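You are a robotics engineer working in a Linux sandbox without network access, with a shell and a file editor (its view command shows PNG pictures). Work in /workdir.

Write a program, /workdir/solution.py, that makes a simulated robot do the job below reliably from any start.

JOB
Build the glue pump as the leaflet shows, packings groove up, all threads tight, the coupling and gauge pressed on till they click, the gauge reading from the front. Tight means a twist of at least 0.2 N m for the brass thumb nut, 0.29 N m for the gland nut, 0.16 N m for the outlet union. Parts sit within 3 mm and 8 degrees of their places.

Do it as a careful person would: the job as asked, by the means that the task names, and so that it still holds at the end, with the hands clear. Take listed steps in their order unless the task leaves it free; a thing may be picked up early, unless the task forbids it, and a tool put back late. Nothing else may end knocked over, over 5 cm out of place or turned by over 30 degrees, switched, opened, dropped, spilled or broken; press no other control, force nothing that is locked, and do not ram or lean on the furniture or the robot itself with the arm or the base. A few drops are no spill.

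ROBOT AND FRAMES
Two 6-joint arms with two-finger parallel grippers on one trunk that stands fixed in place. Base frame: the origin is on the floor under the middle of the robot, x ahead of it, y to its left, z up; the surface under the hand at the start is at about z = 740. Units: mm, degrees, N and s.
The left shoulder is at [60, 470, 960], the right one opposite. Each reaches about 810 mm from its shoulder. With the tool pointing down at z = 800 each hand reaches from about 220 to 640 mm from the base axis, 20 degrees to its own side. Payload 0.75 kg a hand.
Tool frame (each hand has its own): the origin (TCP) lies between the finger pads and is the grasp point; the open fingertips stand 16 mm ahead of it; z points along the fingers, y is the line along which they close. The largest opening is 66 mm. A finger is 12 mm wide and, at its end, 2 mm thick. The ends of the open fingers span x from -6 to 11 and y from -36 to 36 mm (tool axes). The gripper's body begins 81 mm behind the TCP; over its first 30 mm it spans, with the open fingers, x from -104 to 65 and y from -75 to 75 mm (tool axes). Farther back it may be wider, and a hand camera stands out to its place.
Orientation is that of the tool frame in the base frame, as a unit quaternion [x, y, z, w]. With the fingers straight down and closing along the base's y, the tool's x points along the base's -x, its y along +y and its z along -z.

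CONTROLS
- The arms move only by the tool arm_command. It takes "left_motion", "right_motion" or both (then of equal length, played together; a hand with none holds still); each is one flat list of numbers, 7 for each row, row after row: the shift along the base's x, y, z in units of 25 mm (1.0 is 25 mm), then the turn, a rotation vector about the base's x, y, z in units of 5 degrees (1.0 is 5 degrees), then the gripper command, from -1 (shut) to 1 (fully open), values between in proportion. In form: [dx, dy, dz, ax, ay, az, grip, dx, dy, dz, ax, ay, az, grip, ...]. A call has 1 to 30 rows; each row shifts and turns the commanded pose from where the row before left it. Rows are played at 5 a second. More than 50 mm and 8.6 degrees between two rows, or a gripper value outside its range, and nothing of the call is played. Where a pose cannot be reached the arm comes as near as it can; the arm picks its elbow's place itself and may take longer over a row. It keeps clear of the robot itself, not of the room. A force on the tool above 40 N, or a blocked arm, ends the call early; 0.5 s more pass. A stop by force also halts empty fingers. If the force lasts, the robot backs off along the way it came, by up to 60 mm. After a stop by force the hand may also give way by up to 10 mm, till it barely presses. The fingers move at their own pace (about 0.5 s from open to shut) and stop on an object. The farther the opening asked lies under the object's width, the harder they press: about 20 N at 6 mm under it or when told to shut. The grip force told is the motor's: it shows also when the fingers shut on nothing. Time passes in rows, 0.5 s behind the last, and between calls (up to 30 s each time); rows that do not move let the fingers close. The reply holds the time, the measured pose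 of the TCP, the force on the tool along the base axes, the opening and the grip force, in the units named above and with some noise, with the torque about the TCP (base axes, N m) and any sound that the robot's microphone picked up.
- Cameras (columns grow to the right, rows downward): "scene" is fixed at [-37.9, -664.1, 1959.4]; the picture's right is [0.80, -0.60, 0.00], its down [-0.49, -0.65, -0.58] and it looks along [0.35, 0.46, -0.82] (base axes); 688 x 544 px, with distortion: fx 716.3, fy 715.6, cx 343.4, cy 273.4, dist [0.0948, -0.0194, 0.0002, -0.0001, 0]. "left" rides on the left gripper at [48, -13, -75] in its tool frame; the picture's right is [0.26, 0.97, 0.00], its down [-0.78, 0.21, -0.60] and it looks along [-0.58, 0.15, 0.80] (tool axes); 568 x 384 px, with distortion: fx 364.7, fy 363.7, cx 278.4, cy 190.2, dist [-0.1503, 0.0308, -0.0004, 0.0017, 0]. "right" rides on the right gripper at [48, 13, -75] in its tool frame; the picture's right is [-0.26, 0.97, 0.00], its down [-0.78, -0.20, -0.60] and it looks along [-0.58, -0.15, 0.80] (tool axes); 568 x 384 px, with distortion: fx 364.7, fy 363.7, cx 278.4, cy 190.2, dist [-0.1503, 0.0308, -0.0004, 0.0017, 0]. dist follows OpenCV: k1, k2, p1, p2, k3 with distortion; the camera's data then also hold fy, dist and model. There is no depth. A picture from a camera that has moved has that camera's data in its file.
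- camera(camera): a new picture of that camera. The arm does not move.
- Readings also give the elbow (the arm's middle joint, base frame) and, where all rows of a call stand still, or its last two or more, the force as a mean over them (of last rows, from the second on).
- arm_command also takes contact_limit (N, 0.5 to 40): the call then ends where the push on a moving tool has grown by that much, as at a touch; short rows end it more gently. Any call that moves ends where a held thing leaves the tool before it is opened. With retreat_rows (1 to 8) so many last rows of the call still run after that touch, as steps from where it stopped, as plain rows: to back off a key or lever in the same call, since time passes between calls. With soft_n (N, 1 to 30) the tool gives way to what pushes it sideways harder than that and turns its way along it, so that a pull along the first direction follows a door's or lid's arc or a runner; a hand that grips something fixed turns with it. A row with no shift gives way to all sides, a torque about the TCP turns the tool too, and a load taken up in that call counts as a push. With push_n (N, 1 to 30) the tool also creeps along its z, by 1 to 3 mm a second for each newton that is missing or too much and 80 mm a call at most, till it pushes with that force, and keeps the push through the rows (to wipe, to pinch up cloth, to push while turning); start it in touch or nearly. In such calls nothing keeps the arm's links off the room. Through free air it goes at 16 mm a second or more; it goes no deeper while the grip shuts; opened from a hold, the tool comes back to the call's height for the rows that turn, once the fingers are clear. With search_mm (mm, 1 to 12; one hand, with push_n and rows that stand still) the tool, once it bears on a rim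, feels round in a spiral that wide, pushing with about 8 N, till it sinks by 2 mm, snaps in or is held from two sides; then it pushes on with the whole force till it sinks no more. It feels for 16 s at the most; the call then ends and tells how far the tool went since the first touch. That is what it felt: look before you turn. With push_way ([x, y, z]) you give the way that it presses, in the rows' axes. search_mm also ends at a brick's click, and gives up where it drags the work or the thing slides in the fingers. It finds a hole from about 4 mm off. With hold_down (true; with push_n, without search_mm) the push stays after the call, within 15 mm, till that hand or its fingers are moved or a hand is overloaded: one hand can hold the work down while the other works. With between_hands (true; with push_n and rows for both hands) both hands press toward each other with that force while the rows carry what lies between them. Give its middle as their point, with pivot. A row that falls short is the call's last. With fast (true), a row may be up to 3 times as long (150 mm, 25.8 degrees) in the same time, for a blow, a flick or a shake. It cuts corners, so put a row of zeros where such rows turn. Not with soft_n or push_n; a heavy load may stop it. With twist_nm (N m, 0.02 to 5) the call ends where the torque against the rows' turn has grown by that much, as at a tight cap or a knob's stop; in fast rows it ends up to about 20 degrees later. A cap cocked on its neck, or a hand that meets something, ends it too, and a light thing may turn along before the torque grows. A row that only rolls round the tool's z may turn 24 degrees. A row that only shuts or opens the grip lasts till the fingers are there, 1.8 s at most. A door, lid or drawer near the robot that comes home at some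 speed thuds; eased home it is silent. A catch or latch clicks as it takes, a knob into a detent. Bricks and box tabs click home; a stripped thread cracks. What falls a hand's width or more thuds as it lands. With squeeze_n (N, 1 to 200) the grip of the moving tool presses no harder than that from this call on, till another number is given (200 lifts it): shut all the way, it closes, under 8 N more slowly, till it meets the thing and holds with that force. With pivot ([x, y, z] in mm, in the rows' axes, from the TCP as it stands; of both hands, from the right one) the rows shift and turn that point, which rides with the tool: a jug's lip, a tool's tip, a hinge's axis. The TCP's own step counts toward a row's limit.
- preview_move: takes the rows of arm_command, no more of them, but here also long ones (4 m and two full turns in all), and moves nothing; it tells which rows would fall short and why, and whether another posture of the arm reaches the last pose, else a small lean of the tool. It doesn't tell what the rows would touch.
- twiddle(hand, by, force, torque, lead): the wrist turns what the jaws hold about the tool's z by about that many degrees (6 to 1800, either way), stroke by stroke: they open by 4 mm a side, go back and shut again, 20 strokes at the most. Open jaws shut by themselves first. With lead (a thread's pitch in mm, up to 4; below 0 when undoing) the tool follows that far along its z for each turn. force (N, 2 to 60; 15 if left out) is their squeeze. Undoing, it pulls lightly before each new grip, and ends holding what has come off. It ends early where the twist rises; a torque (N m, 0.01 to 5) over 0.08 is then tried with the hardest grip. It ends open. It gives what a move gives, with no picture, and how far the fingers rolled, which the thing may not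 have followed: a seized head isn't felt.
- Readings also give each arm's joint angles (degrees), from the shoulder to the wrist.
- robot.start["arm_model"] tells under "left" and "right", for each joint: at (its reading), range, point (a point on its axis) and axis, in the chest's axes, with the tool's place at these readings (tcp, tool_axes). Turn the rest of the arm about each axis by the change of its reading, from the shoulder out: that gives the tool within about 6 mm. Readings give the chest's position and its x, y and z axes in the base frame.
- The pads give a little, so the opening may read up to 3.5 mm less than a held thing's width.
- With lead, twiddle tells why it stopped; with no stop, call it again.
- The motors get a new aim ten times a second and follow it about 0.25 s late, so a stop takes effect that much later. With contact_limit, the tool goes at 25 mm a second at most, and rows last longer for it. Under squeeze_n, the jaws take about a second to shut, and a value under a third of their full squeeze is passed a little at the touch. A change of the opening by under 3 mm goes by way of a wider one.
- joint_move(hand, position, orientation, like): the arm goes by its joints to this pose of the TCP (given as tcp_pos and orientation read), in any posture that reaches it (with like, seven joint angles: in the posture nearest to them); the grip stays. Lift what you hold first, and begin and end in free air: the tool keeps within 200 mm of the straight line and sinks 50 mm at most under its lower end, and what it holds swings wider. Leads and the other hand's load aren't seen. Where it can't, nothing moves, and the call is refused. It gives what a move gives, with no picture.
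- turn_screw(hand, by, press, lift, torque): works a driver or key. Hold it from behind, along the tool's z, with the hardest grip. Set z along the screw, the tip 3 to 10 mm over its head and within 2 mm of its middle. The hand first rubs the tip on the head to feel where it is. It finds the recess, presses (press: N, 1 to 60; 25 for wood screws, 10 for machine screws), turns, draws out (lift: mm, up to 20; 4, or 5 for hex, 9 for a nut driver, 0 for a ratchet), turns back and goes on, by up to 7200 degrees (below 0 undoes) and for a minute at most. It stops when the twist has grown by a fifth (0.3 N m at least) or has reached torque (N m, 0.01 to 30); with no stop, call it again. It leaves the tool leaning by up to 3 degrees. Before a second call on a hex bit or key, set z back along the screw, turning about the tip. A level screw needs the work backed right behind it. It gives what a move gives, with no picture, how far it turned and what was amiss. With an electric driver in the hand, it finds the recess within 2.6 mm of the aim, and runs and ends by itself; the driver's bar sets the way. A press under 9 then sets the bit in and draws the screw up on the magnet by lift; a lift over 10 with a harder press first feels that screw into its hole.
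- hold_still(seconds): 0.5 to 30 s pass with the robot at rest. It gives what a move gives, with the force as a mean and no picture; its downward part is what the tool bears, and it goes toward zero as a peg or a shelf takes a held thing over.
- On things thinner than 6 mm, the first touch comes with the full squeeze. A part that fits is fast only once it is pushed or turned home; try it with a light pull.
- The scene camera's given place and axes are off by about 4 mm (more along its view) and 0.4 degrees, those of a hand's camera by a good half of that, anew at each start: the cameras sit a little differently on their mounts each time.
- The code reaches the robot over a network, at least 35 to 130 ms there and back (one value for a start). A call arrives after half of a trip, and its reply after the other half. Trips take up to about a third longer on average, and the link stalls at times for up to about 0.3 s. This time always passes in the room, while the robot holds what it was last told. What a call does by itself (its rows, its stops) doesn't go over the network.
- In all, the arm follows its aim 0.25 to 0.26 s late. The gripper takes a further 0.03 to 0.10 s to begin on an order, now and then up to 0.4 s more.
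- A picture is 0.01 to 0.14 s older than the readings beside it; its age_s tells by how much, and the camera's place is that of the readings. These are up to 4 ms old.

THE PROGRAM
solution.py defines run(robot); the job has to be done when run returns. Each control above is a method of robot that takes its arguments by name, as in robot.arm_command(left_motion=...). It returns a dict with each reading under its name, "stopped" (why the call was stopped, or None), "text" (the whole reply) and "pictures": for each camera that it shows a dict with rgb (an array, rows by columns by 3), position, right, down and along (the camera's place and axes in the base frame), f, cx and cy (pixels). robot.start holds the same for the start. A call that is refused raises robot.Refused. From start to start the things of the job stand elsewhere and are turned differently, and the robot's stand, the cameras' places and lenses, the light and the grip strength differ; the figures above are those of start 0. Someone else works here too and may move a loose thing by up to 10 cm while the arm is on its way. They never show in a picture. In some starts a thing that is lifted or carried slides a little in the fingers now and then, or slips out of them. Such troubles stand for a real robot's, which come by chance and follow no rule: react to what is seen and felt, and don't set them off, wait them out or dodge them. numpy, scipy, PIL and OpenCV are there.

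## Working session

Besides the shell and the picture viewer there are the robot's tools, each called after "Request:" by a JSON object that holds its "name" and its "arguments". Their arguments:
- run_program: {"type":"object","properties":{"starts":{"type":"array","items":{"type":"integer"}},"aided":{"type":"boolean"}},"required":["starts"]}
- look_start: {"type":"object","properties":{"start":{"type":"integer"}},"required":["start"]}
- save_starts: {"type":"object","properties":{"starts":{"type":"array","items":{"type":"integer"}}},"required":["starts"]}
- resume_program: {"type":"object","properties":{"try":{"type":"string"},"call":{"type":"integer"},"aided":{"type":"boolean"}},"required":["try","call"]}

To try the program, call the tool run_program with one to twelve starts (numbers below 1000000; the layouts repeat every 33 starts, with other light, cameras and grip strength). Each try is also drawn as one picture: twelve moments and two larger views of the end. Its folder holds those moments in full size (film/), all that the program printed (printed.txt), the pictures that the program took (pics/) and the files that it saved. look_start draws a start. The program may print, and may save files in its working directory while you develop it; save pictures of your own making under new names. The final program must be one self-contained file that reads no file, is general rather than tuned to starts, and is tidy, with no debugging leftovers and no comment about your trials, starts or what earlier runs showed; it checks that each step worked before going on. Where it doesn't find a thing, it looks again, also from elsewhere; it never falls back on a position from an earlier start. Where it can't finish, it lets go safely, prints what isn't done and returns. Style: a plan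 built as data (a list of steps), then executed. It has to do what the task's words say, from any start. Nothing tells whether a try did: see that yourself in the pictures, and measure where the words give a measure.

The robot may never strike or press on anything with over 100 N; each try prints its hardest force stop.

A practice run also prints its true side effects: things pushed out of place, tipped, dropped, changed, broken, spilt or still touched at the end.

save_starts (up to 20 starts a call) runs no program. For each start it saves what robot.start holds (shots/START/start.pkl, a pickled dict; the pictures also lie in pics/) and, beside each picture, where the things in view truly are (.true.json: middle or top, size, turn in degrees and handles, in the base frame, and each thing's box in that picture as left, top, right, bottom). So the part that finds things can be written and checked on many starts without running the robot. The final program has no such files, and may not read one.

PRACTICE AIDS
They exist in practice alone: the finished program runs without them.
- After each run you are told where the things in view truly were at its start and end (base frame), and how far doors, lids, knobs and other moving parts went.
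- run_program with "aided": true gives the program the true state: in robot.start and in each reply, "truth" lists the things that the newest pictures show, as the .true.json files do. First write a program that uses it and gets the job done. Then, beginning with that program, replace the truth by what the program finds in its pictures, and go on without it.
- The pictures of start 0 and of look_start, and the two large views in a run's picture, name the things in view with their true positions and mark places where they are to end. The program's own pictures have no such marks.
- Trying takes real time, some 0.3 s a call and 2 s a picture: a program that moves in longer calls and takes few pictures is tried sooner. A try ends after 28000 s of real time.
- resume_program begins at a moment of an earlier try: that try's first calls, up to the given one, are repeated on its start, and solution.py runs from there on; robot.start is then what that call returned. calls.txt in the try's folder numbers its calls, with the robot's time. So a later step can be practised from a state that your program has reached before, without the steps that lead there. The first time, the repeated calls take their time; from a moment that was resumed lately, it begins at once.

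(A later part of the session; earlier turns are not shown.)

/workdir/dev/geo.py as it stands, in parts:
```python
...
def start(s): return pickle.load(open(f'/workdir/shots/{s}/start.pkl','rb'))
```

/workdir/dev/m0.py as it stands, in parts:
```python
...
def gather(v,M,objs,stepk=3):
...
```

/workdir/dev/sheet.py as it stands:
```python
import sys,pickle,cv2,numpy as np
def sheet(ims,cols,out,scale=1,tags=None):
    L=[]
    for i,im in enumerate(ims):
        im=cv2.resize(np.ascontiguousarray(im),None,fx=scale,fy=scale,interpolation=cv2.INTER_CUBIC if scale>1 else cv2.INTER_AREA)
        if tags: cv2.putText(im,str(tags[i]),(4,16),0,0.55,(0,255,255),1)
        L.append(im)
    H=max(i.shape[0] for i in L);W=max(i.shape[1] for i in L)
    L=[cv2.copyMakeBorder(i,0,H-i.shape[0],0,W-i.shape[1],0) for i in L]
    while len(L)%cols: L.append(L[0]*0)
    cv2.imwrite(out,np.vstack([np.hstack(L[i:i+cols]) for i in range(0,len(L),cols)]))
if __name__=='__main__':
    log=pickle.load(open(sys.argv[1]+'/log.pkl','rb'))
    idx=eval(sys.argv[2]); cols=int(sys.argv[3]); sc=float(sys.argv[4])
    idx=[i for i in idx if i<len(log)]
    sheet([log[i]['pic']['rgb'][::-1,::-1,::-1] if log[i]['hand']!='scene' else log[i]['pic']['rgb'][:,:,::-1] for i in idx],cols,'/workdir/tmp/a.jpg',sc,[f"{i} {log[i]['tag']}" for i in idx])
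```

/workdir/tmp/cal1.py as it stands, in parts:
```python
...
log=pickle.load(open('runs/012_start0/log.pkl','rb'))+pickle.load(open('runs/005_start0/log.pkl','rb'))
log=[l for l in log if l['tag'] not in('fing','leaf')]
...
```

View /workdir/start0/pics/000_scene.png

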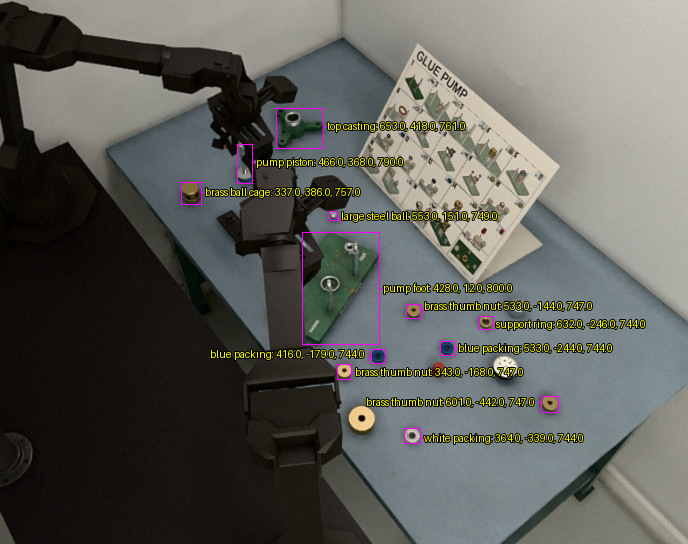

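```bash
cd /workdir; python3 -c "
import pickle
for r in ['005','012']:
    L=pickle.load(open(f'runs/{r}_start0/log.pkl','rb'))
    print(r,[(i,l['hand'][0],l['tag']) for i,l in enumerate(L)])
"; cat tmp/ba.py; cat tmp/cal1.py; python3 dev/sheet.py runs/005_start0 "range(0,20)" 4 0.85
```

```text
005 [(0, 'r', 'leaf'), (1, 'r', 'leaf'), (2, 'r', 'leaf'), (3, 'r', 'leaf'), (4, 'r', 'leaf'), (5, 'r', 'leaf'), (6, 'r', 'leaf'), (7, 'r', 'nut'), (8, 'r', 'blue'), (9, 'r', 'white'), (10, 'r', 'gland'), (11, 'r', 'red'), (12, 'r', 'gauge'), (13, 'r', 'ring'), (14, 'r', 'union'), (15, 'l', 'cage_hi'), (16, 'l', 'cage'), (17, 'l', 'piston_hi'), (18, 'l', 'piston'), (19, 'l', 'gasket_hi'), (20, 'l', 'gasket'), (21, 'l', 'casting_hi'), (22, 'l', 'casting'), (23, 'l', 'cyl_hi'), (24, 'l', 'cyl'), (25, 'l', 'seat_hi'), (26, 'l', 'seat'), (27, 'l', 'foot_hi'), (28, 'l', 'foot'), (29, 'l', 'rest_hi'), (30, 'l', 'rest')]
012 [(0, 'l', 'fing'), (1, 'l', 'fing'), (2, 'l', 'fing'), (3, 'l', 'fing'), (4, 'l', 'fing'), (5, 'l', 'fing'), (6, 'l', 'fing'), (7, 'l', 'cage'), (8, 'l', 'piston'), (9, 'l', 'gasket'), (10, 'l', 'casting'), (11, 'l', 'cyl'), (12, 'l', 'seat'), (13, 'l', 'out'), (14, 'l', 'post'), (15, 'l', 'nipple'), (16, 'l', 'pocket'), (17, 'l', 'casting'), (18, 'l', 'cal'), (19, 'l', 'cal'), (20, 'l', 'cal'), (21, 'l', 'cal'), (22, 'l', 'cal'), (23, 'l', 'cal'), (24, 'l', 'cal'), (25, 'l', 'cal'), (26, 'l', 'cal'), (27, 'l', 'cal'), (28, 'l', 'cal'), (29, 'l', 'cal'), (30, 'l', 'cal'), (31, 'l', 'cal'), (32, 'l', 'cal'), (33, 'l', 'cal'), (34, 'l', 'cal'), (35, 'l', 'cal'), (36, 'l', 'cal'), (37, 'l', 'cal'), (38, 'l', 'cal'), (39, 'l', 'cal'), (40, 'l', 'cal'), (41, 'l', 'cal'), (42, 'l', 'cal'), (43, 'l', 'cal'), (44, 'l', 'cal'), (45, 'l', 'cal'), (46, 'l', 'cal'), (47, 'l',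 'cal'), (48, 'l', 'cal'), (49, 'l', 'cal'), (50, 'r', 'fing'), (51, 'r', 'fing'), (52, 'r', 'fing'), (53, 'r', 'fing'), (54, 'r', 'fing'), (55, 'r', 'fing'), (56, 'r', 'fing'), (57, 'r', 'nut'), (58, 'r', 'blue'), (59, 'r', 'white'), (60, 'r', 'gland'), (61, 'r', 'red'), (62, 'r', 'gauge'), (63, 'r', 'ring'), (64, 'r', 'union')]
import sys; sys.path.insert(0,'dev')
from m0 import *; from sheet import sheet
import scipy.sparse as sp, scipy.sparse.linalg as sl
M=make(); V=pickle.load(open('tmp/V.pkl','rb'))
O=[list(o) for o in START0]+[['gauge',572,-345,0],['union',706,-252,0]]
def score(o,blur=1.5):
    t=0
    for v in V:
        if np.linalg.norm(v.o-[o[1],o[2],750])>330: continue
        G=gather(v,M,[o],5)
        if G: n=G[0]['n']; t+=(sample(field(v,blur),G[0]['uv'])*np.c_[n[:,0]**2-n[:,1]**2,2*n[:,0]*n[:,1]]).sum()
    return t
for j in (-1,-2):
    for st,n in ((4,4),(1.5,2)): O[j]=max(([O[j][0],O[j][1]+a*st,O[j][2]+b*st,0] for a in range(-n,n+1) for b in range(-n,n+1)),key=score)
    print(O[j])
O[7]=max((['casting',653,418,a] for a in range(-180,-60,2)),key=score); print(O[7])
O0=[list(o) for o in O]
M0=make()
for it,w in enumerate((5,5,4,4,3,3,2.5,2,2,1.5,1.5,1.5,1.2,1.2)):
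    idx={}; rows=[];cols=[];vals=[];D=[];W=[];n0=0
    def add(key,r,val):
        rows.append(r);cols.append(np.full(len(r),idx.setdefault(key,len(idx))));vals.append(val)
    for a,v in enumerate(V):
        for g in gather(v,M,O):
            d,wt=match(v,g['uv'],g['n'],w); J=dpx(v,g['C'],g['uv'],g['n']); wt=wt/(1+(d/(w/3))**2); r=n0+np.arange(len(d)); n0+=len(d)
            D.append(d);W.append(wt); name,x,y,yaw=O[g['j']]; R=Rz(yaw); S=M[name]
            Jr=-np.cross(g['P']-v.o,J)
            for k in range(3): add(('v',a,k),r,-J[:,k]); add(('v',a,3+k),r,Jr[:,k])
            Pl=(g['P']-[x,y,740])@R; Jl=J@R
            for k in range(2): add(('o',g['j'],k),r,J[:,k])
            if name in('foot','casting'): add(('o',g['j'],2),r,np.cross(Pl,Jl)[:,2]*np.pi/180)
            if it<1: continue
            for i in np.unique(g['I']):
                m=g['I']==i
                if i<1000 or 2000<=i<3000:
                    c=(S.rings[i] if i<1000 else S.walls[i-2000])[:2]; e=Pl[m,:2]-c; e/=np.linalg.norm(e,axis=1)[:,None]
                    add(('g',name,i,0),r[m],(Jl[m,:2]*e).sum(1))
                    if i<1000: add(('g',name,i,1),r[m],Jl[m,2])
                    if name in('foot','casting') and (name=='foot' or np.abs(c).max()>5):
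                        c0=tuple((M0[name].rings[i] if i<1000 else M0[name].walls[i-2000])[:2].round(2))
                        for k in range(2): add(('c',name,c0,k),r[m],Jl[m,k])
                elif i<2000:
                    k=1-(i%2); add(('l',name,i,k),r[m],Jl[m,k]); add(('l',name,i,2),r[m],Jl[m,2])
    J=sp.csr_matrix((np.concatenate(vals),(np.concatenate(rows),np.concatenate(cols))),shape=(n0,len(idx))); D=np.concatenate(D);W=np.concatenate(W)
    H=(J.T@sp.diags(W)@J).toarray(); b=J.T@(W*D)
    for key,i in idx.items():
        if key[0]=='v': H[i,i]+=.3 if key[2]<3 else 10000
        elif key[0]=='o': p=60 if key[1]<18 and key[2]<2 else 1; H[i,i]+=p; b[i]+=p*(O0[key[1]][1+key[2]]-O[key[1]][1+key[2]])*(p>1)
        elif key[0]=='g':
            H[i,i]+=5
            if key[2]<1000:
                z0=M0[key[1]].rings[key[2],2+key[3]]; pin=key[3]==1 and key[1] not in('gauge','union') and z0 in(0,M0[key[1]].rings[:,3].max())
                if pin: H[i,i]+=1000; b[i]+=1000*(z0-M[key[1]].rings[key[2],3])
        else: H[i,i]+=2
    x=np.linalg.solve(H,b)
    for key,i in idx.items():
        if key[0]=='v' and key[2]==0:
            v=V[key[1]]; v.o=v.o+[x[idx['v',key[1],k]] for k in range(3)]; v.R=Ro.from_rotvec([x[idx['v',key[1],3+k]] for k in range(3)]).as_matrix()@v.R
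        elif key[0]=='o': O[key[1]][1+key[2]]+=x[i]
        elif key[0]=='g':
            S=M[key[1]]
            if key[2]<1000: S.rings[key[2],2+key[3]]+=x[i]
            else: S.walls[key[2]-2000,2]+=x[i]
        elif key[0]=='c':
            for nm in('rings','walls','segs'):
                m=np.abs(getattr(M0[key[1]],nm)[:,:2]-key[2]).max(1)<.1; getattr(M[key[1]],nm)[m,key[3]]+=x[i]
        elif key[0]=='l': M[key[1]].lines[key[2]-1000,[key[3],key[3]+3]]+=x[i]
    for name,S in M.items():
        if name in('ball','bigball'): continue
        for i,g in enumerate(M0[name].rings):
            for o in(2,4):
                m=np.abs(M0[name].segs[:,[0,1,o,o+1]]-g[:4]).max(1)<1e-3; S.segs[m,o:o+2]=S.rings[i,2:4]-0.3*g[4:6]
    print(it,n0,np.sqrt((W*D*D).sum()/W.sum()).round(3),W.mean().round(3))
sd=1/np.sqrt(np.diag(H))
for name,S in M.items():
    print(name,' '.join(('[%.1f,%.1f] '%tuple(g[:2]) if name in('foot','casting') and (i==0 or abs(g[0]-S.rings[i-1,0])>1) else '')+'(%.1f,%.1f)%s'%(g[2],g[3],'?' if ('g',name,i,0) not in idx or sd[idx['g',name,i,0]]>.15 else '') for i,g in enumerate(S.rings)),'walls',S.walls[:,2])
print(M['foot'].lines); print(np.array([np.array(o[1:])-p[1:] for o,p in zip(O,O0)]).T, O[-2:])
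for v in V:
    for k in [k for k in v.__dict__ if isinstance(k,tuple)]: del v.__dict__[k]
pickle.dump((V,M,O),open('tmp/BA.pkl','wb'))
import sys; sys.path.insert(0,'dev')
from m0 import *; from sheet import sheet
M=make()
log=pickle.load(open('runs/012_start0/log.pkl','rb'))+pickle.load(open('runs/005_start0/log.pkl','rb'))
log=[l for l in log if l['tag'] not in('fing','leaf')]
V=[];ims=[]
for l in log:
    v=View(l['pic']); v.R0=v.R.copy(); v.o0=v.o.copy(); v.l=l
    G=gather(v,M,START0)
    if not G: continue
    # coarse: rotation about the wrist centre
    h=l['hand']; Rt=Ro.from_quat(l['r'][h+'_orientation']).as_matrix(); wc=np.array(l['r'][h+'_tcp_pos'])-200*Rt[:,2]
    P,T=cat(G,'P')[::2],cat(G,'T')[::2]; n=cat(G,'n')[::2]; F=field(v,2.5); cs=np.c_[n[:,0]**2-n[:,1]**2,2*n[:,0]*n[:,1]]
    best=(-1e9,)
    for a in np.arange(-6,6.1,.5):
      for b in np.arange(-6,6.1,.5):
        for c in (-3,-1.5,0,1.5,3):
          Q=Ro.from_rotvec(Rt@[a,b,c],degrees=True).as_matrix()
          uv=v.px((P-(wc+Q@(v.o0-wc)))@(Q@v.R0)); sc=(sample(F,uv)*cs).sum()
          if sc>best[0]: best=(sc,Q,(a,b,c))
    v.R=best[1]@v.R0; v.o=wc+best[1]@(v.o0-wc)
    for w in (8,8,6,6,4,4,3,2,2,1.5):
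        G=gather(v,M,START0)
        if not G: break
        P,C,uv,n=[cat(G,k) for k in('P','C','uv','n')]
        d,wt=match(v,uv,n,w); J=dpx(v,C,uv,n); J=np.c_[-J,-np.cross(P-v.o,J)]
        wt=wt/(1+(d/(w/3))**2)
        x=np.linalg.solve((J*wt[:,None]).T@J+np.diag([.1]*3+[3000]*3),J.T@(wt*d))
        v.o=v.o+x[:3]; v.R=Ro.from_rotvec(x[3:]).as_matrix()@v.R
    if not G: continue
    q=(wt*(np.abs(d)<1)).mean()
    print(len(V),h,l['tag'],len(G),len(d),round(q,2),best[2],Ro.from_matrix(v.R@v.R0.T).as_rotvec(degrees=True)@Rt,v.o-v.o0)
    V.append(v); ims.append(draw(v,uv,2))
pickle.dump(V,open('tmp/V.pkl','wb'))
sheet([ims[i] for i in (9,12,14,17)],2,'tmp/a.jpg',.9)
```

View /workdir/tmp/a.jpg

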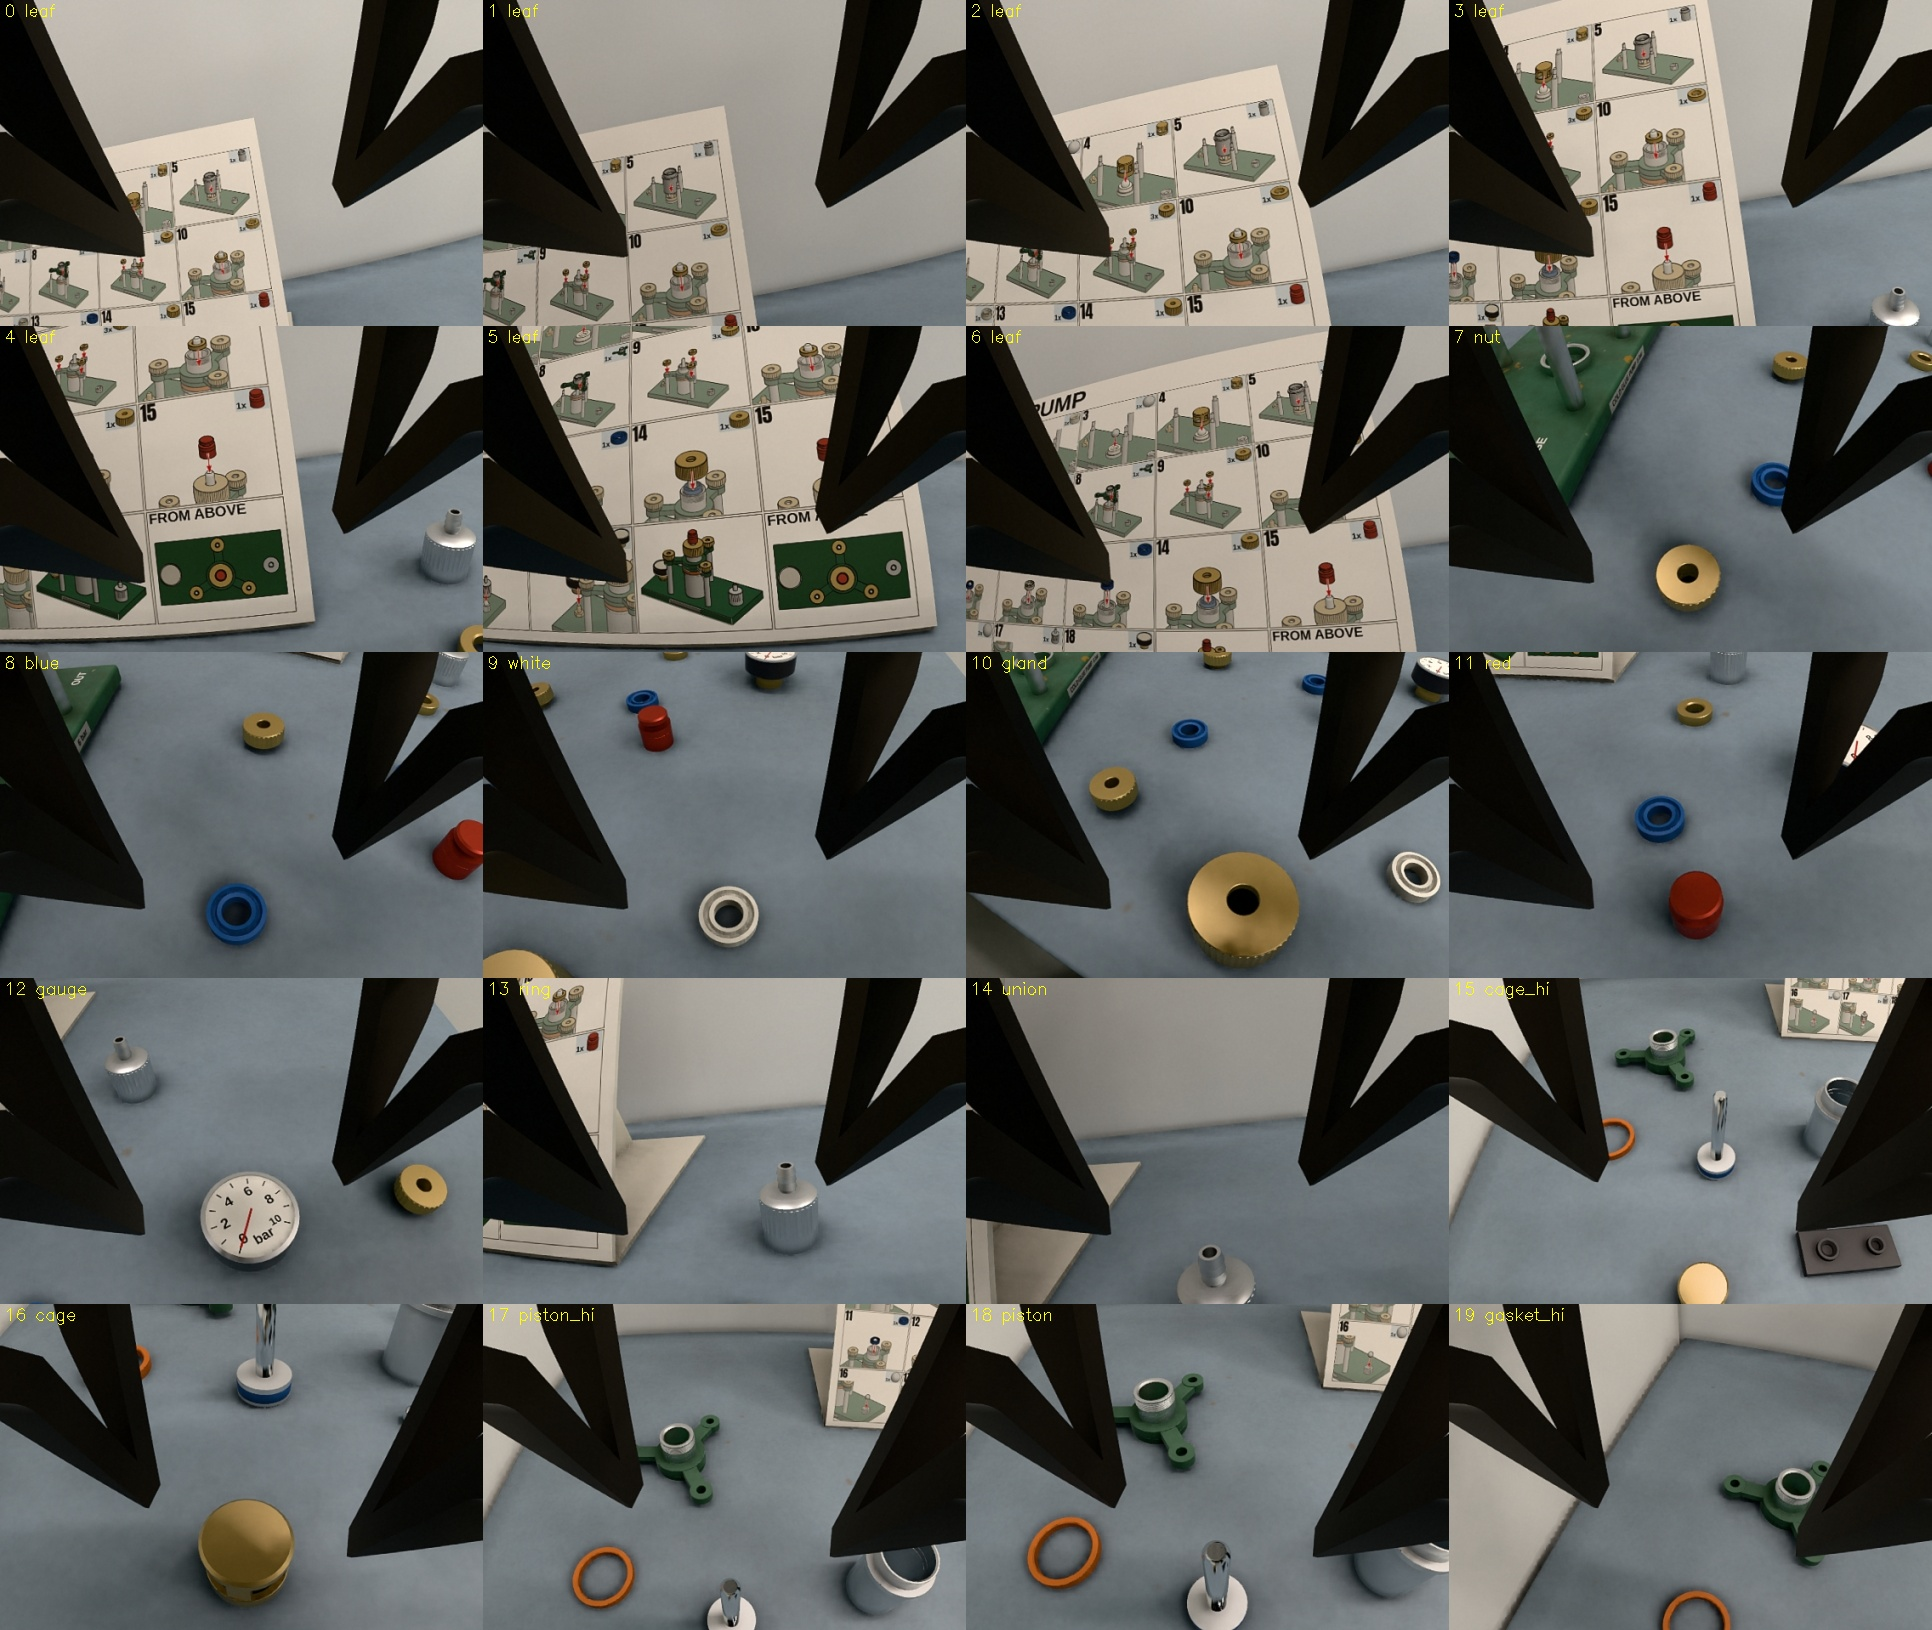

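```bash
cd /workdir; python3 dev/sheet.py runs/012_start0 "[0,3,5,6]+list(range(7,18))+list(range(57,65))+[20]" 4 0.85; cp tmp/a.jpg tmp/b.jpg; python3 dev/sheet.py runs/005_start0 "range(20,31)" 4 0.85
```

```text
(no output)
```

View /workdir/tmp/b.jpg

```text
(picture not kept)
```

View /workdir/tmp/a.jpg

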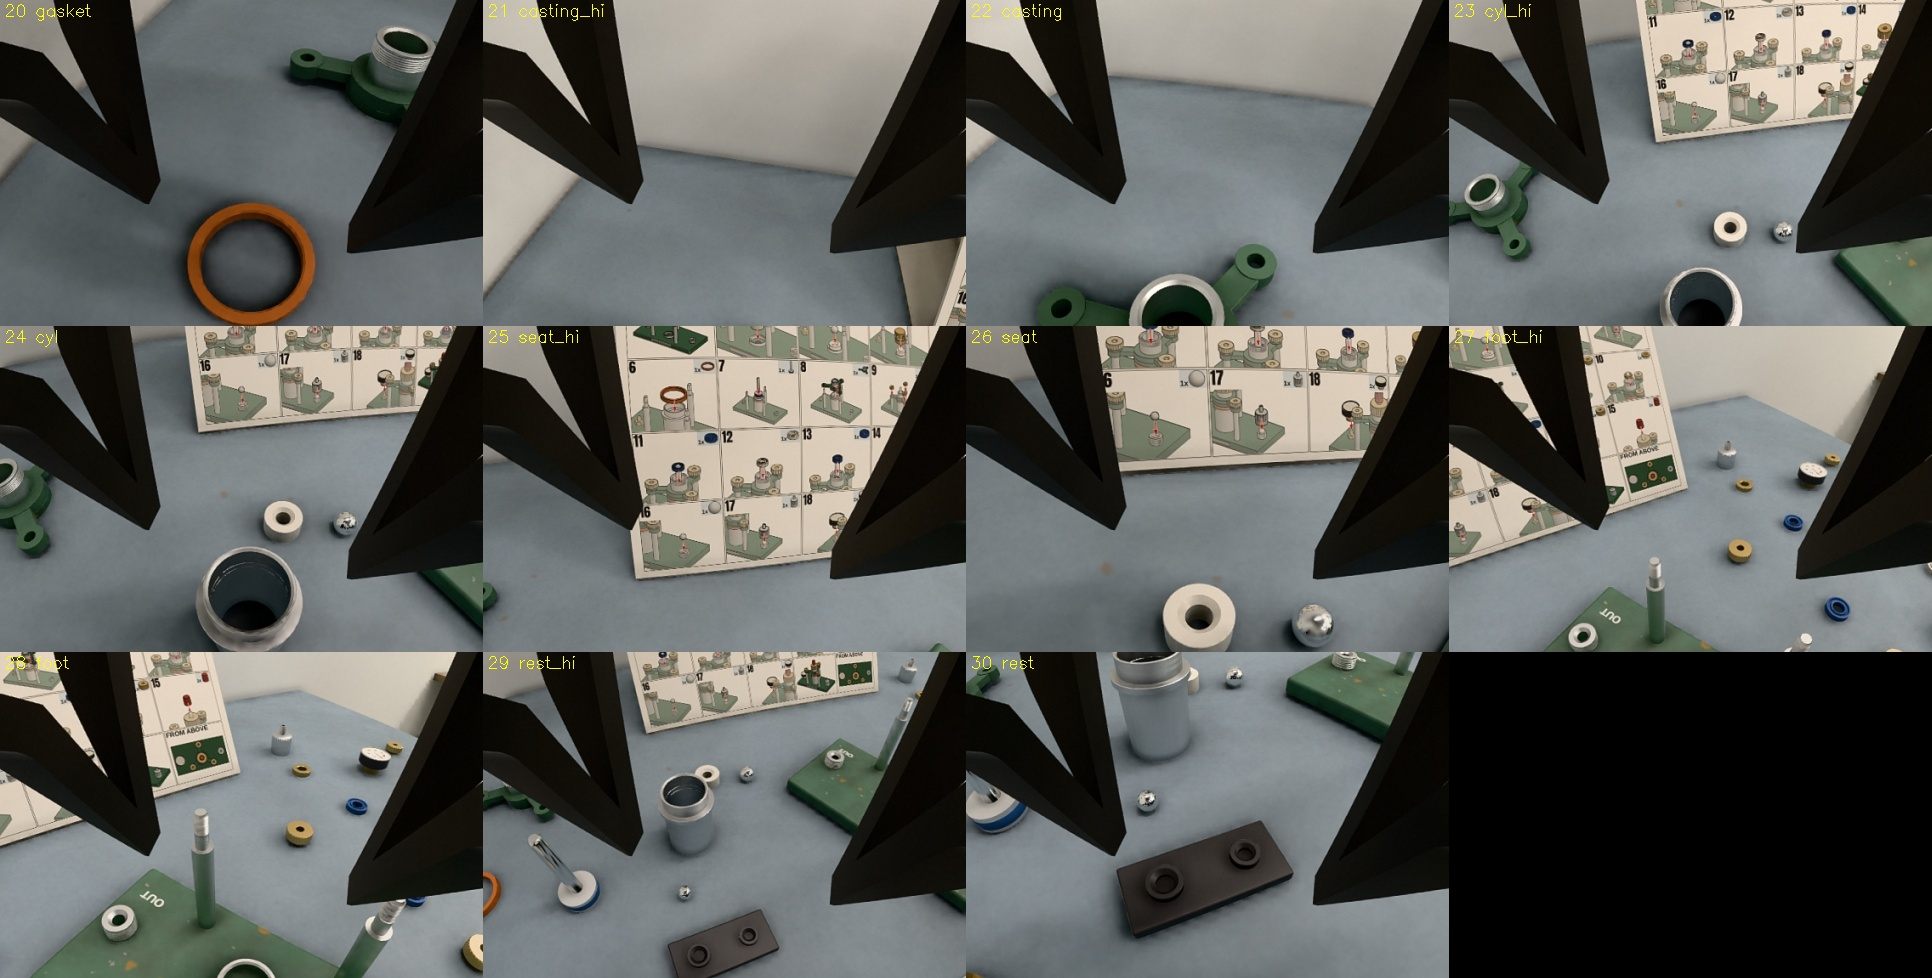

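```bash
cd /workdir; cat > tmp/kfit.py <<'EOF'
import sys; sys.path.insert(0,'dev')
from m0 import *; from kin import *; from geo import start
from scipy.optimize import least_squares
V,M,O=pickle.load(open('tmp/BA.pkl','rb'))
st=start(0); print(st['arm_model']['left']); 
for h in('left','right'):
    K=Kin(st['arm_model'][h]); vs=[v for v in V if v.l['hand']==h]
    D=[]
    for v in vs:
        q=np.array(v.l['r'][h+'_joint angles'])[J6]; p,R,J=K.fk(q)
        Jc=J.copy(); Jc[:3]+=np.cross(J[3:].T,v.o0-p).T
        e=np.r_[v.o-v.o0,Ro.from_matrix(v.R@v.R0.T).as_rotvec()]
        dq=np.degrees(np.linalg.solve(Jc,e))
        n=sum(len(g['P']) for g in gather(v,M,O))
        print(h[0],'%-10s'%v.l['tag'],n,q.round(0),'dq',dq.round(2),'e',e[:3].round(1),np.degrees(e[3:]@R).round(2))
EOF
python3 tmp/kfit.py
```

```text
{'at': [42.33, 14.59, 0.0, 80.98, -0.04, 85.14, 42.28], 'range': [[-175.0, 175.0], [-104.0, 70.0], [0.0, 0.0], [2.0, 178.0], [-175.0, 175.0], [-105.0, 126.0], [-175.0, 175.0]], 'point': [[60.0, 470.0, -48.0], [60.0, 470.0, 0.0], [60.0, 470.0, 0.0], [158.5, 380.3, 275.3], [305.6, 246.3, 255.9], [379.2, 179.2, 246.3], [378.3, 180.2, 141.5]], 'axis': [[0.0, 0.0, -1.0], [0.6734, 0.7393, 0.0], [0.0, 0.0, 0.0], [0.6734, 0.7393, 0.0], [-0.7358, 0.6702, 0.0969], [0.6735, 0.7392, 0.0006], [0.0087, -0.0088, 0.9999]], 'slides': [False, False, False, False, False, False, False], 'tcp': [377.5, 181.0, 46.5], 'tool_axes': [[-1.0, 0.0001, 0.0079], [0.0002, 1.0, 0.0088], [-0.0079, 0.0088, -0.9999]]}
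l cage       841 [ 19. -17. 162. -14.   2.  15.] dq [  0.94  -0.41   0.25 -11.1    0.2   11.35] e [-2.  -1.4  0.2] [ 0.04 -0.07  0.54]
l piston     641 [ -0.  -3. 136.  46.  29. -77.] dq [ 0.67 -0.16  0.21 -1.97 -0.48  1.91] e [-2.  -1.1 -0.6] [-0.3   0.87  0.36]
l gasket     450 [ -1.  10. 133.   1.   5.  -0.] dq [  1.98   0.06   1.43 -23.27  -3.48  21.8 ] e [-1.9 -5.4 -4.4] [-0.99 -1.95  3.06]
l casting    538 [ 6. 27. 99. -0. 23.  1.] dq [ 0.07  1.74 -3.7   4.21  2.59 -6.08] e [10.9 -3.4  2.3] [1.63 0.67 2.25]
l cyl        752 [ 29.   8. 123.  -1.  17.   2.] dq [-0.45 -0.14  0.48  3.78 -0.67 -6.45] e [-0.3  3.2 -1.1] [ 0.89 -0.28  2.45]
l seat       569 [ 17.  34.  90.  39.  42. -78.] dq [ 0.62 -0.18  0.28 -1.67 -0.61  1.49] e [-2.2 -1.9 -0.4] [-0.44  1.04  0.22]
l out        503 [ 41.  33.  89.   8.  27. -13.] dq [ 0.63 -0.01  0.01 -1.95 -0.15  1.86] e [-2.3 -2.7 -0.1] [-0.56  0.04  0.41]
l post       1126 [ 51.  14. 103.   0.  31.   0.] dq [ 0.49 -0.   -0.07 -1.27 -0.01  1.27] e [-1.6 -1.8  0.3] [-0.4  -0.09  0.23]
l nipple     1231 [ 54.  27. 100.  32.  28. -51.] dq [ 0.54  0.04 -0.17 -1.73 -0.14  1.81] e [-2.1 -1.7  0.1] [-0.38  0.43  0.21]
l pocket     1028 [59. 30. 80. -8. 57. 31.] dq [ 0.48 -0.09  0.07 -1.12 -0.14  1.18] e [-1.7 -1.6  0.2] [-0.6  -0.62 -0.11]
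l casting    280 [10. 50. 46.  1. 94.  3.] dq [ 0.5  -0.96  2.56 -0.96 -4.77 -0.06] e [ 2.5 -2.8 -7.9] [-0.87 -3.21  0.44]
l cal        923 [ 46.  24.  74.  -4.  76. 104.] dq [ 0.7  -0.16  0.22 -1.1  -0.32  1.5 ] e [-2.1 -2.6 -0.1] [ 0.55 -0.9  -0.54]
l cal        714 [ 24.  20.  76.   5. 106. -87.] dq [ 0.64  0.1  -0.16 -1.48 -0.14  1.46] e [-0.4 -1.6  1.3] [-0.25  1.66 -1.27]
l cal        542 [ 47.  23.  67.  -3.  92. 122.] dq [ 0.73 -0.05  0.01 -1.11 -0.26  1.63] e [-1.4 -2.8  0. ] [ 0.89 -0.78 -0.93]
l cal        1233 [ 30.  12.  87.   3.  83. -76.] dq [ 0.58  0.12 -0.12 -1.54 -0.2   1.43] e [-0.1 -1.2  0.7] [-0.53  1.46 -0.65]
l cal        1260 [ 26.  10.  88.   3.  86. -63.] dq [ 0.55  0.04 -0.06 -1.5  -0.14  1.41] e [-0.4 -0.9  0.8] [-0.82  1.31 -0.75]
l cal        910 [46.  5. 88. -2. 90. 70.] dq [ 0.72 -0.3   0.28 -1.13 -0.22  1.55] e [-1.8 -1.4 -0.4] [-0.14 -1.19 -0.83]
l cal        924 [38.  6. 94.  2. 91.  0.] dq [ 0.49 -0.17  0.17 -1.3  -0.07  1.3 ] e [-1.1 -0.4 -0.2] [-1.38 -0.06 -0.83]
l cal        959 [ 52.  43.  26.  -4. 106. 109.] dq [ 0.67 -0.1   0.03 -1.09 -0.25  1.6 ] e [-1.9 -3.   0.6] [ 0.67 -0.82 -1.24]
l cal        865 [58. 16. 85. -2. 93. 81.] dq [ 0.66 -0.17  0.12 -1.01 -0.2   1.5 ] e [-1.8 -1.5 -0.5] [ 0.07 -1.2  -0.91]
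l cal        737 [56.  8. 94. -1. 88. 50.] dq [ 0.7  -0.05  0.05 -1.17 -0.12  1.6 ] e [-1.6 -1.7 -1. ] [-0.72 -1.07 -0.86]
l cal        978 [ 47.  37.  37.  -0. 105.   9.] dq [ 0.46 -0.12  0.1  -1.23 -0.08  1.34] e [-1.7 -1.8  0.1] [-1.15 -0.29 -1.2 ]
l cal        573 [ 34.  24.  62.   0.  86. -22.] dq [ 0.46 -0.07  0.03 -1.43 -0.05  1.31] e [-1.  -1.1  0.5] [-1.3   0.42 -0.74]
l cal        1132 [ 26.   2.  98.   3.  88. -44.] dq [ 0.54 -0.02  0.04 -1.47 -0.12  1.36] e [-0.5 -0.5  0.4] [-1.16  1.02 -0.76]
l cal        739 [ 25.   3.  90.   0.  78. -21.] dq [-1.73 -4.05  5.53  0.47 -4.33 -4.19] e [-7.7 17.8 -3.9] [-0.88 -2.74  2.37]
l cal        897 [ 14. -14. 109.   4.  98. -60.] dq [ 0.71  0.04 -0.01 -1.52 -0.16  1.55] e [-0.2 -0.5  0.7] [-0.91  1.39 -1.06]
l cal        887 [  12.    4.   97.    2.   73. -113.] dq [ 0.77  0.02 -0.08 -1.64 -0.26  1.71] e [-0.1 -1.7  1.6] [ 0.31  1.49 -0.46]
l cal        631 [ 36.  -6. 106.   3.  98.  -4.] dq [ 0.45 -0.16  0.18 -1.28 -0.09  1.24] e [-0.8  0.2 -0.4] [-1.4   0.05 -0.98]
l cal        231 [ 34.  38.  37.   0. 126. 153.] dq [ 0.76  0.35 -0.91 -1.03  0.18  1.81] e [-0.4 -3.4  1.2] [ 1.16 -0.17 -1.7 ]
l cal        885 [ 46.  17.  71.  -1. 104.  48.] dq [ 0.6  -0.19  0.17 -1.12 -0.08  1.51] e [-1.8 -1.7 -0.6] [-0.73 -0.98 -1.2 ]
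l cal        1492 [ 21.  -3. 102.   2.  76. -49.] dq [ 0.54 -0.08  0.03 -1.54 -0.08  1.42] e [-0.5 -0.2  0.8] [-1.05  1.02 -0.51]
l cal        1590 [ 11.  -3. 106.   2.  73. -68.] dq [ 0.62 -0.02  0.06 -1.61 -0.23  1.52] e [-0.3 -0.5  0.7] [-0.72  1.32 -0.43]
l cal        945 [53.  7. 84. -2. 96. 62.] dq [ 0.67 -0.21  0.16 -1.09 -0.15  1.52] e [-1.7 -1.4 -0.5] [-0.34 -1.13 -0.96]
l cal        1034 [ 32.   2.  92.   4. 103. -32.] dq [ 0.51  0.    0.02 -1.4  -0.08  1.34] e [-0.6 -0.7  0.2] [-1.29  0.78 -1.17]
l cal        713 [45. 15. 79. -0. 95. 37.] dq [ 0.54 -0.21  0.22 -1.17 -0.1   1.42] e [-1.5 -1.1 -0.5] [-0.94 -0.83 -0.98]
l cal        1470 [ 23. -21. 115.   1.  76. -47.] dq [ 0.65 -0.09  0.11 -1.59 -0.23  1.52] e [-0.4  0.1  0.3] [-1.11  0.91 -0.51]
l cal        1016 [56. 16. 72. -4. 84. 95.] dq [ 0.64 -0.23  0.19 -1.05 -0.32  1.43] e [-1.9 -1.8  0.4] [ 0.48 -0.92 -0.69]
l cal        660 [  20.   18.   68.    2.   96. -124.] dq [ 0.69 -0.03  0.02 -1.52 -0.42  1.49] e [-0.6 -1.6  1.4] [ 0.54  1.5  -0.96]
l cal        431 [ 48.  52.  17.  -2. 116. 145.] dq [ 0.77 -0.65  1.02 -1.14 -0.89  1.75] e [-2.4 -3.1  1.4] [ 1.21 -0.19 -1.48]
l cal        1161 [ 45.   1.  99.   3.  84. -45.] dq [ 0.45  0.09 -0.11 -1.39 -0.14  1.29] e [ 0.2 -0.5  0.4] [-1.09  0.9  -0.69]
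l cal        862 [ 35. -12. 106.   4.  99. -28.] dq [ 0.52  0.04 -0.   -1.37 -0.09  1.34] e [-0.1 -0.3 -0. ] [-1.3   0.69 -1.04]
l cal        409 [ 48.  45.  28.  -5. 125. 130.] dq [ 0.76 -0.22  0.05 -0.96 -0.3   1.76] e [-2.2 -3.1  1.3] [ 1.05 -0.44 -1.62]
l cal        996 [ 20.  -5. 110.   5.  77. -76.] dq [ 0.68  0.13 -0.16 -1.56 -0.15  1.56] e [ 0.3 -0.7  1. ] [-0.51  1.47 -0.54]
l cage_hi    781 [ 16.  -8. 124.   0.  64.  -0.] dq [ 0.41 -2.4   4.74 -1.46 -5.45  0.68] e [-10.4   4.3 -13.2] [-1.32 -3.1   0.37]
l cage       652 [ 17.   9. 133.   0.  38.  -0.] dq [ 0.68 -0.28  0.3  -1.57 -0.12  1.7 ] e [-1.6 -0.7  0.2] [-0.97 -0.09  0.21]
l piston_hi  812 [14. 14. 95. -0. 70. -0.] dq [ 0.47 -1.71  2.86 -1.43 -3.08  0.3 ] e [-5.9  1.6 -3.6] [-1.33 -1.92  0.68]
l piston     878 [14. 19. 98.  0. 62. -0.] dq [ 0.6  -0.42  0.47 -1.53 -0.21  1.48] e [-2.  -1.1  0.5] [-1.35 -0.16 -0.16]
l gasket_hi  304 [-2. 18. 88.  0. 72.  0.] dq [-1.02 -0.58 -2.78  0.82  4.21 -1.06] e [ 0.2  6.  19.2] [ 0.75  0.85 -0.2 ]
l gasket     595 [-2. 31. 96. -0. 52.  0.] dq [ 0.27 -1.29  2.24 -0.3  -3.3  -0.97] e [-3.2 -0.5 -1.2] [-0.22 -2.36  1.43]
l casting    390 [ 5. 47. 61.  0. 57. -1.] dq [ 0.89  0.4  -0.57 -0.72 -2.13  0.6 ] e [ 6.  -7.7 -1.6] [-0.39 -2.29  0.66]
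l cyl_hi     709 [27. 29. 72.  0. 79. -0.] dq [ 0.39 -0.11  0.2  -1.4  -0.31 -2.16] e [ 0.3  2.1 -0.6] [-1.37 -0.21  2.81]
l cyl        686 [28. 30. 82.  0. 67. -0.] dq [ 0.55 -0.2   0.39 -1.41 -0.35  1.49] e [-1.7 -1.6 -0.6] [-1.27 -0.15 -0.38]
l seat_hi    19 [28. 37. 60. -0. 69.  0.] dq [-0.39  1.98 -0.87 -1.27 -1.47 -0.86] e [  9.7   2.9 -14. ] [-1.27 -0.38  0.95]
l seat       236 [28. 44. 72. -0. 48.  0.] dq [ 0.29 -0.24  0.49 -0.78 -0.57  0.33] e [-1.1 -0.7 -0.4] [-0.5  -0.32  0.47]
l foot_hi    828 [51. 37. 56.  0. 70. -0.] dq [ 0.5   0.05 -0.15 -1.34  0.    1.34] e [-1.5 -2.   0.1] [-1.12 -0.1  -0.41]
l foot       1007 [51. 41. 59. -0. 65. -0.] dq [ 0.48 -0.09 -0.09 -1.28 -0.08  1.36] e [-1.6 -2.1  1. ] [-1.04 -0.26 -0.35]
l rest_hi    855 [ 37.   2. 109.   0.  67.  -0.] dq [ 0.57 -0.03  0.05 -1.33 -0.14  1.37] e [-0.5 -0.9 -0.4] [-1.21 -0.12 -0.29]
l rest       624 [ 37.  14. 120.  -0.  44.   0.] dq [ 0.62 -0.14  0.28 -1.4  -0.29  1.41] e [-1.5 -0.6 -0.5] [-0.96 -0.16  0.21]
r nut        969 [  61.   24.  134. -100.   19.  134.] dq [-0.7  -0.49  0.8   1.17 -0.12 -1.11] e [ 0.6 -6.4  0.6] [0.72 0.59 0.49]
r blue       986 [ 51.  28. 124. -85.  18. 117.] dq [-0.6  -0.41  0.55  1.87 -0.02 -1.78] e [ 0.2 -5.3  0.7] [0.63 0.64 0.46]
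r white      863 [ 25.  16. 156.   1. -25.   0.] dq [-0.69 -0.67  0.57  1.71 -0.17 -1.54] e [ 0.  -4.4  1.7] [ 1.08 -0.27  0.6 ]
r gland      1364 [ 41.  12. 158.   1. -22.   1.] dq [-0.85 -0.78  0.55  1.63 -0.01 -1.64] e [ 1.5 -4.5  1.8] [ 1.06 -0.25  0.59]
r red        716 [ 26.  24. 128.  -0.  -3.   1.] dq [-0.59 -0.61  0.52  5.59 -0.05 -5.46] e [ 0.3 -4.5  2.1] [ 0.6  -0.15  0.63]
r gauge      527 [ 14.  28. 114.   0.   5.   0.] dq [  0.22  -0.18   0.56 -12.97  -1.06  14.44] e [-0.4  0.1 -0.3] [ 1.11 -0.68  1.34]
r ring       469 [ 30.  46.  85. -38.  27.  63.] dq [-0.37 -0.55  0.68  0.76 -0.04  0.15] e [-0.9 -2.9  1.9] [0.06 0.4  1.11]
r union      319 [19. 51. 70.  0. 28.  0.] dq [-0.39  0.47 -2.39  0.36  3.95 -0.79] e [ 2.8 -3.1  5.5] [ 0.04  2.03 -0.14]
r nut        711 [ 47.  26. 106.   0.  47.  -1.] dq [-0.58 -0.49  0.53  0.6  -0.12 -0.53] e [ 0.7 -3.3  1.5] [-0.42 -0.09  0.46]
r blue       772 [39. 34. 92. -0. 54.  0.] dq [-0.49 -0.37  0.34  0.51  0.   -0.46] e [ 0.8 -2.9  1.6] [-0.41 -0.02  0.33]
r white      869 [ 23.  15. 125.   0.  38.   0.] dq [-0.43 -0.48  0.48  0.31 -0.33 -0.04] e [-0.7 -2.   0.9] [-0.18 -0.33  0.64]
r gland      1160 [ 42.  14. 126.   0.  38.  -0.] dq [-0.51 -0.52  0.49  0.35 -0.16 -0.19] e [-0.1 -2.7  1.2] [-0.2  -0.18  0.59]
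r red        752 [25. 36. 89.  0. 55.  0.] dq [-0.77 -0.46  0.59  1.35 -0.56 -1.27] e [ 0.6 -3.8  1.1] [-1.1  -0.42  0.27]
r gauge      509 [14. 44. 68.  0. 68.  0.] dq [-1.72  3.05 -7.19  3.53  7.48 -2.54] e [11.9 -5.5 10.3] [-3.25  3.33  0.53]
r ring       285 [21. 44. 76.  0. 28. -0.] dq [ -0.93   1.43  -2.27  12.19   5.04 -15.49] e [-4.2 -1.7 -3.8] [-5.33  4.19 -3.98]
```

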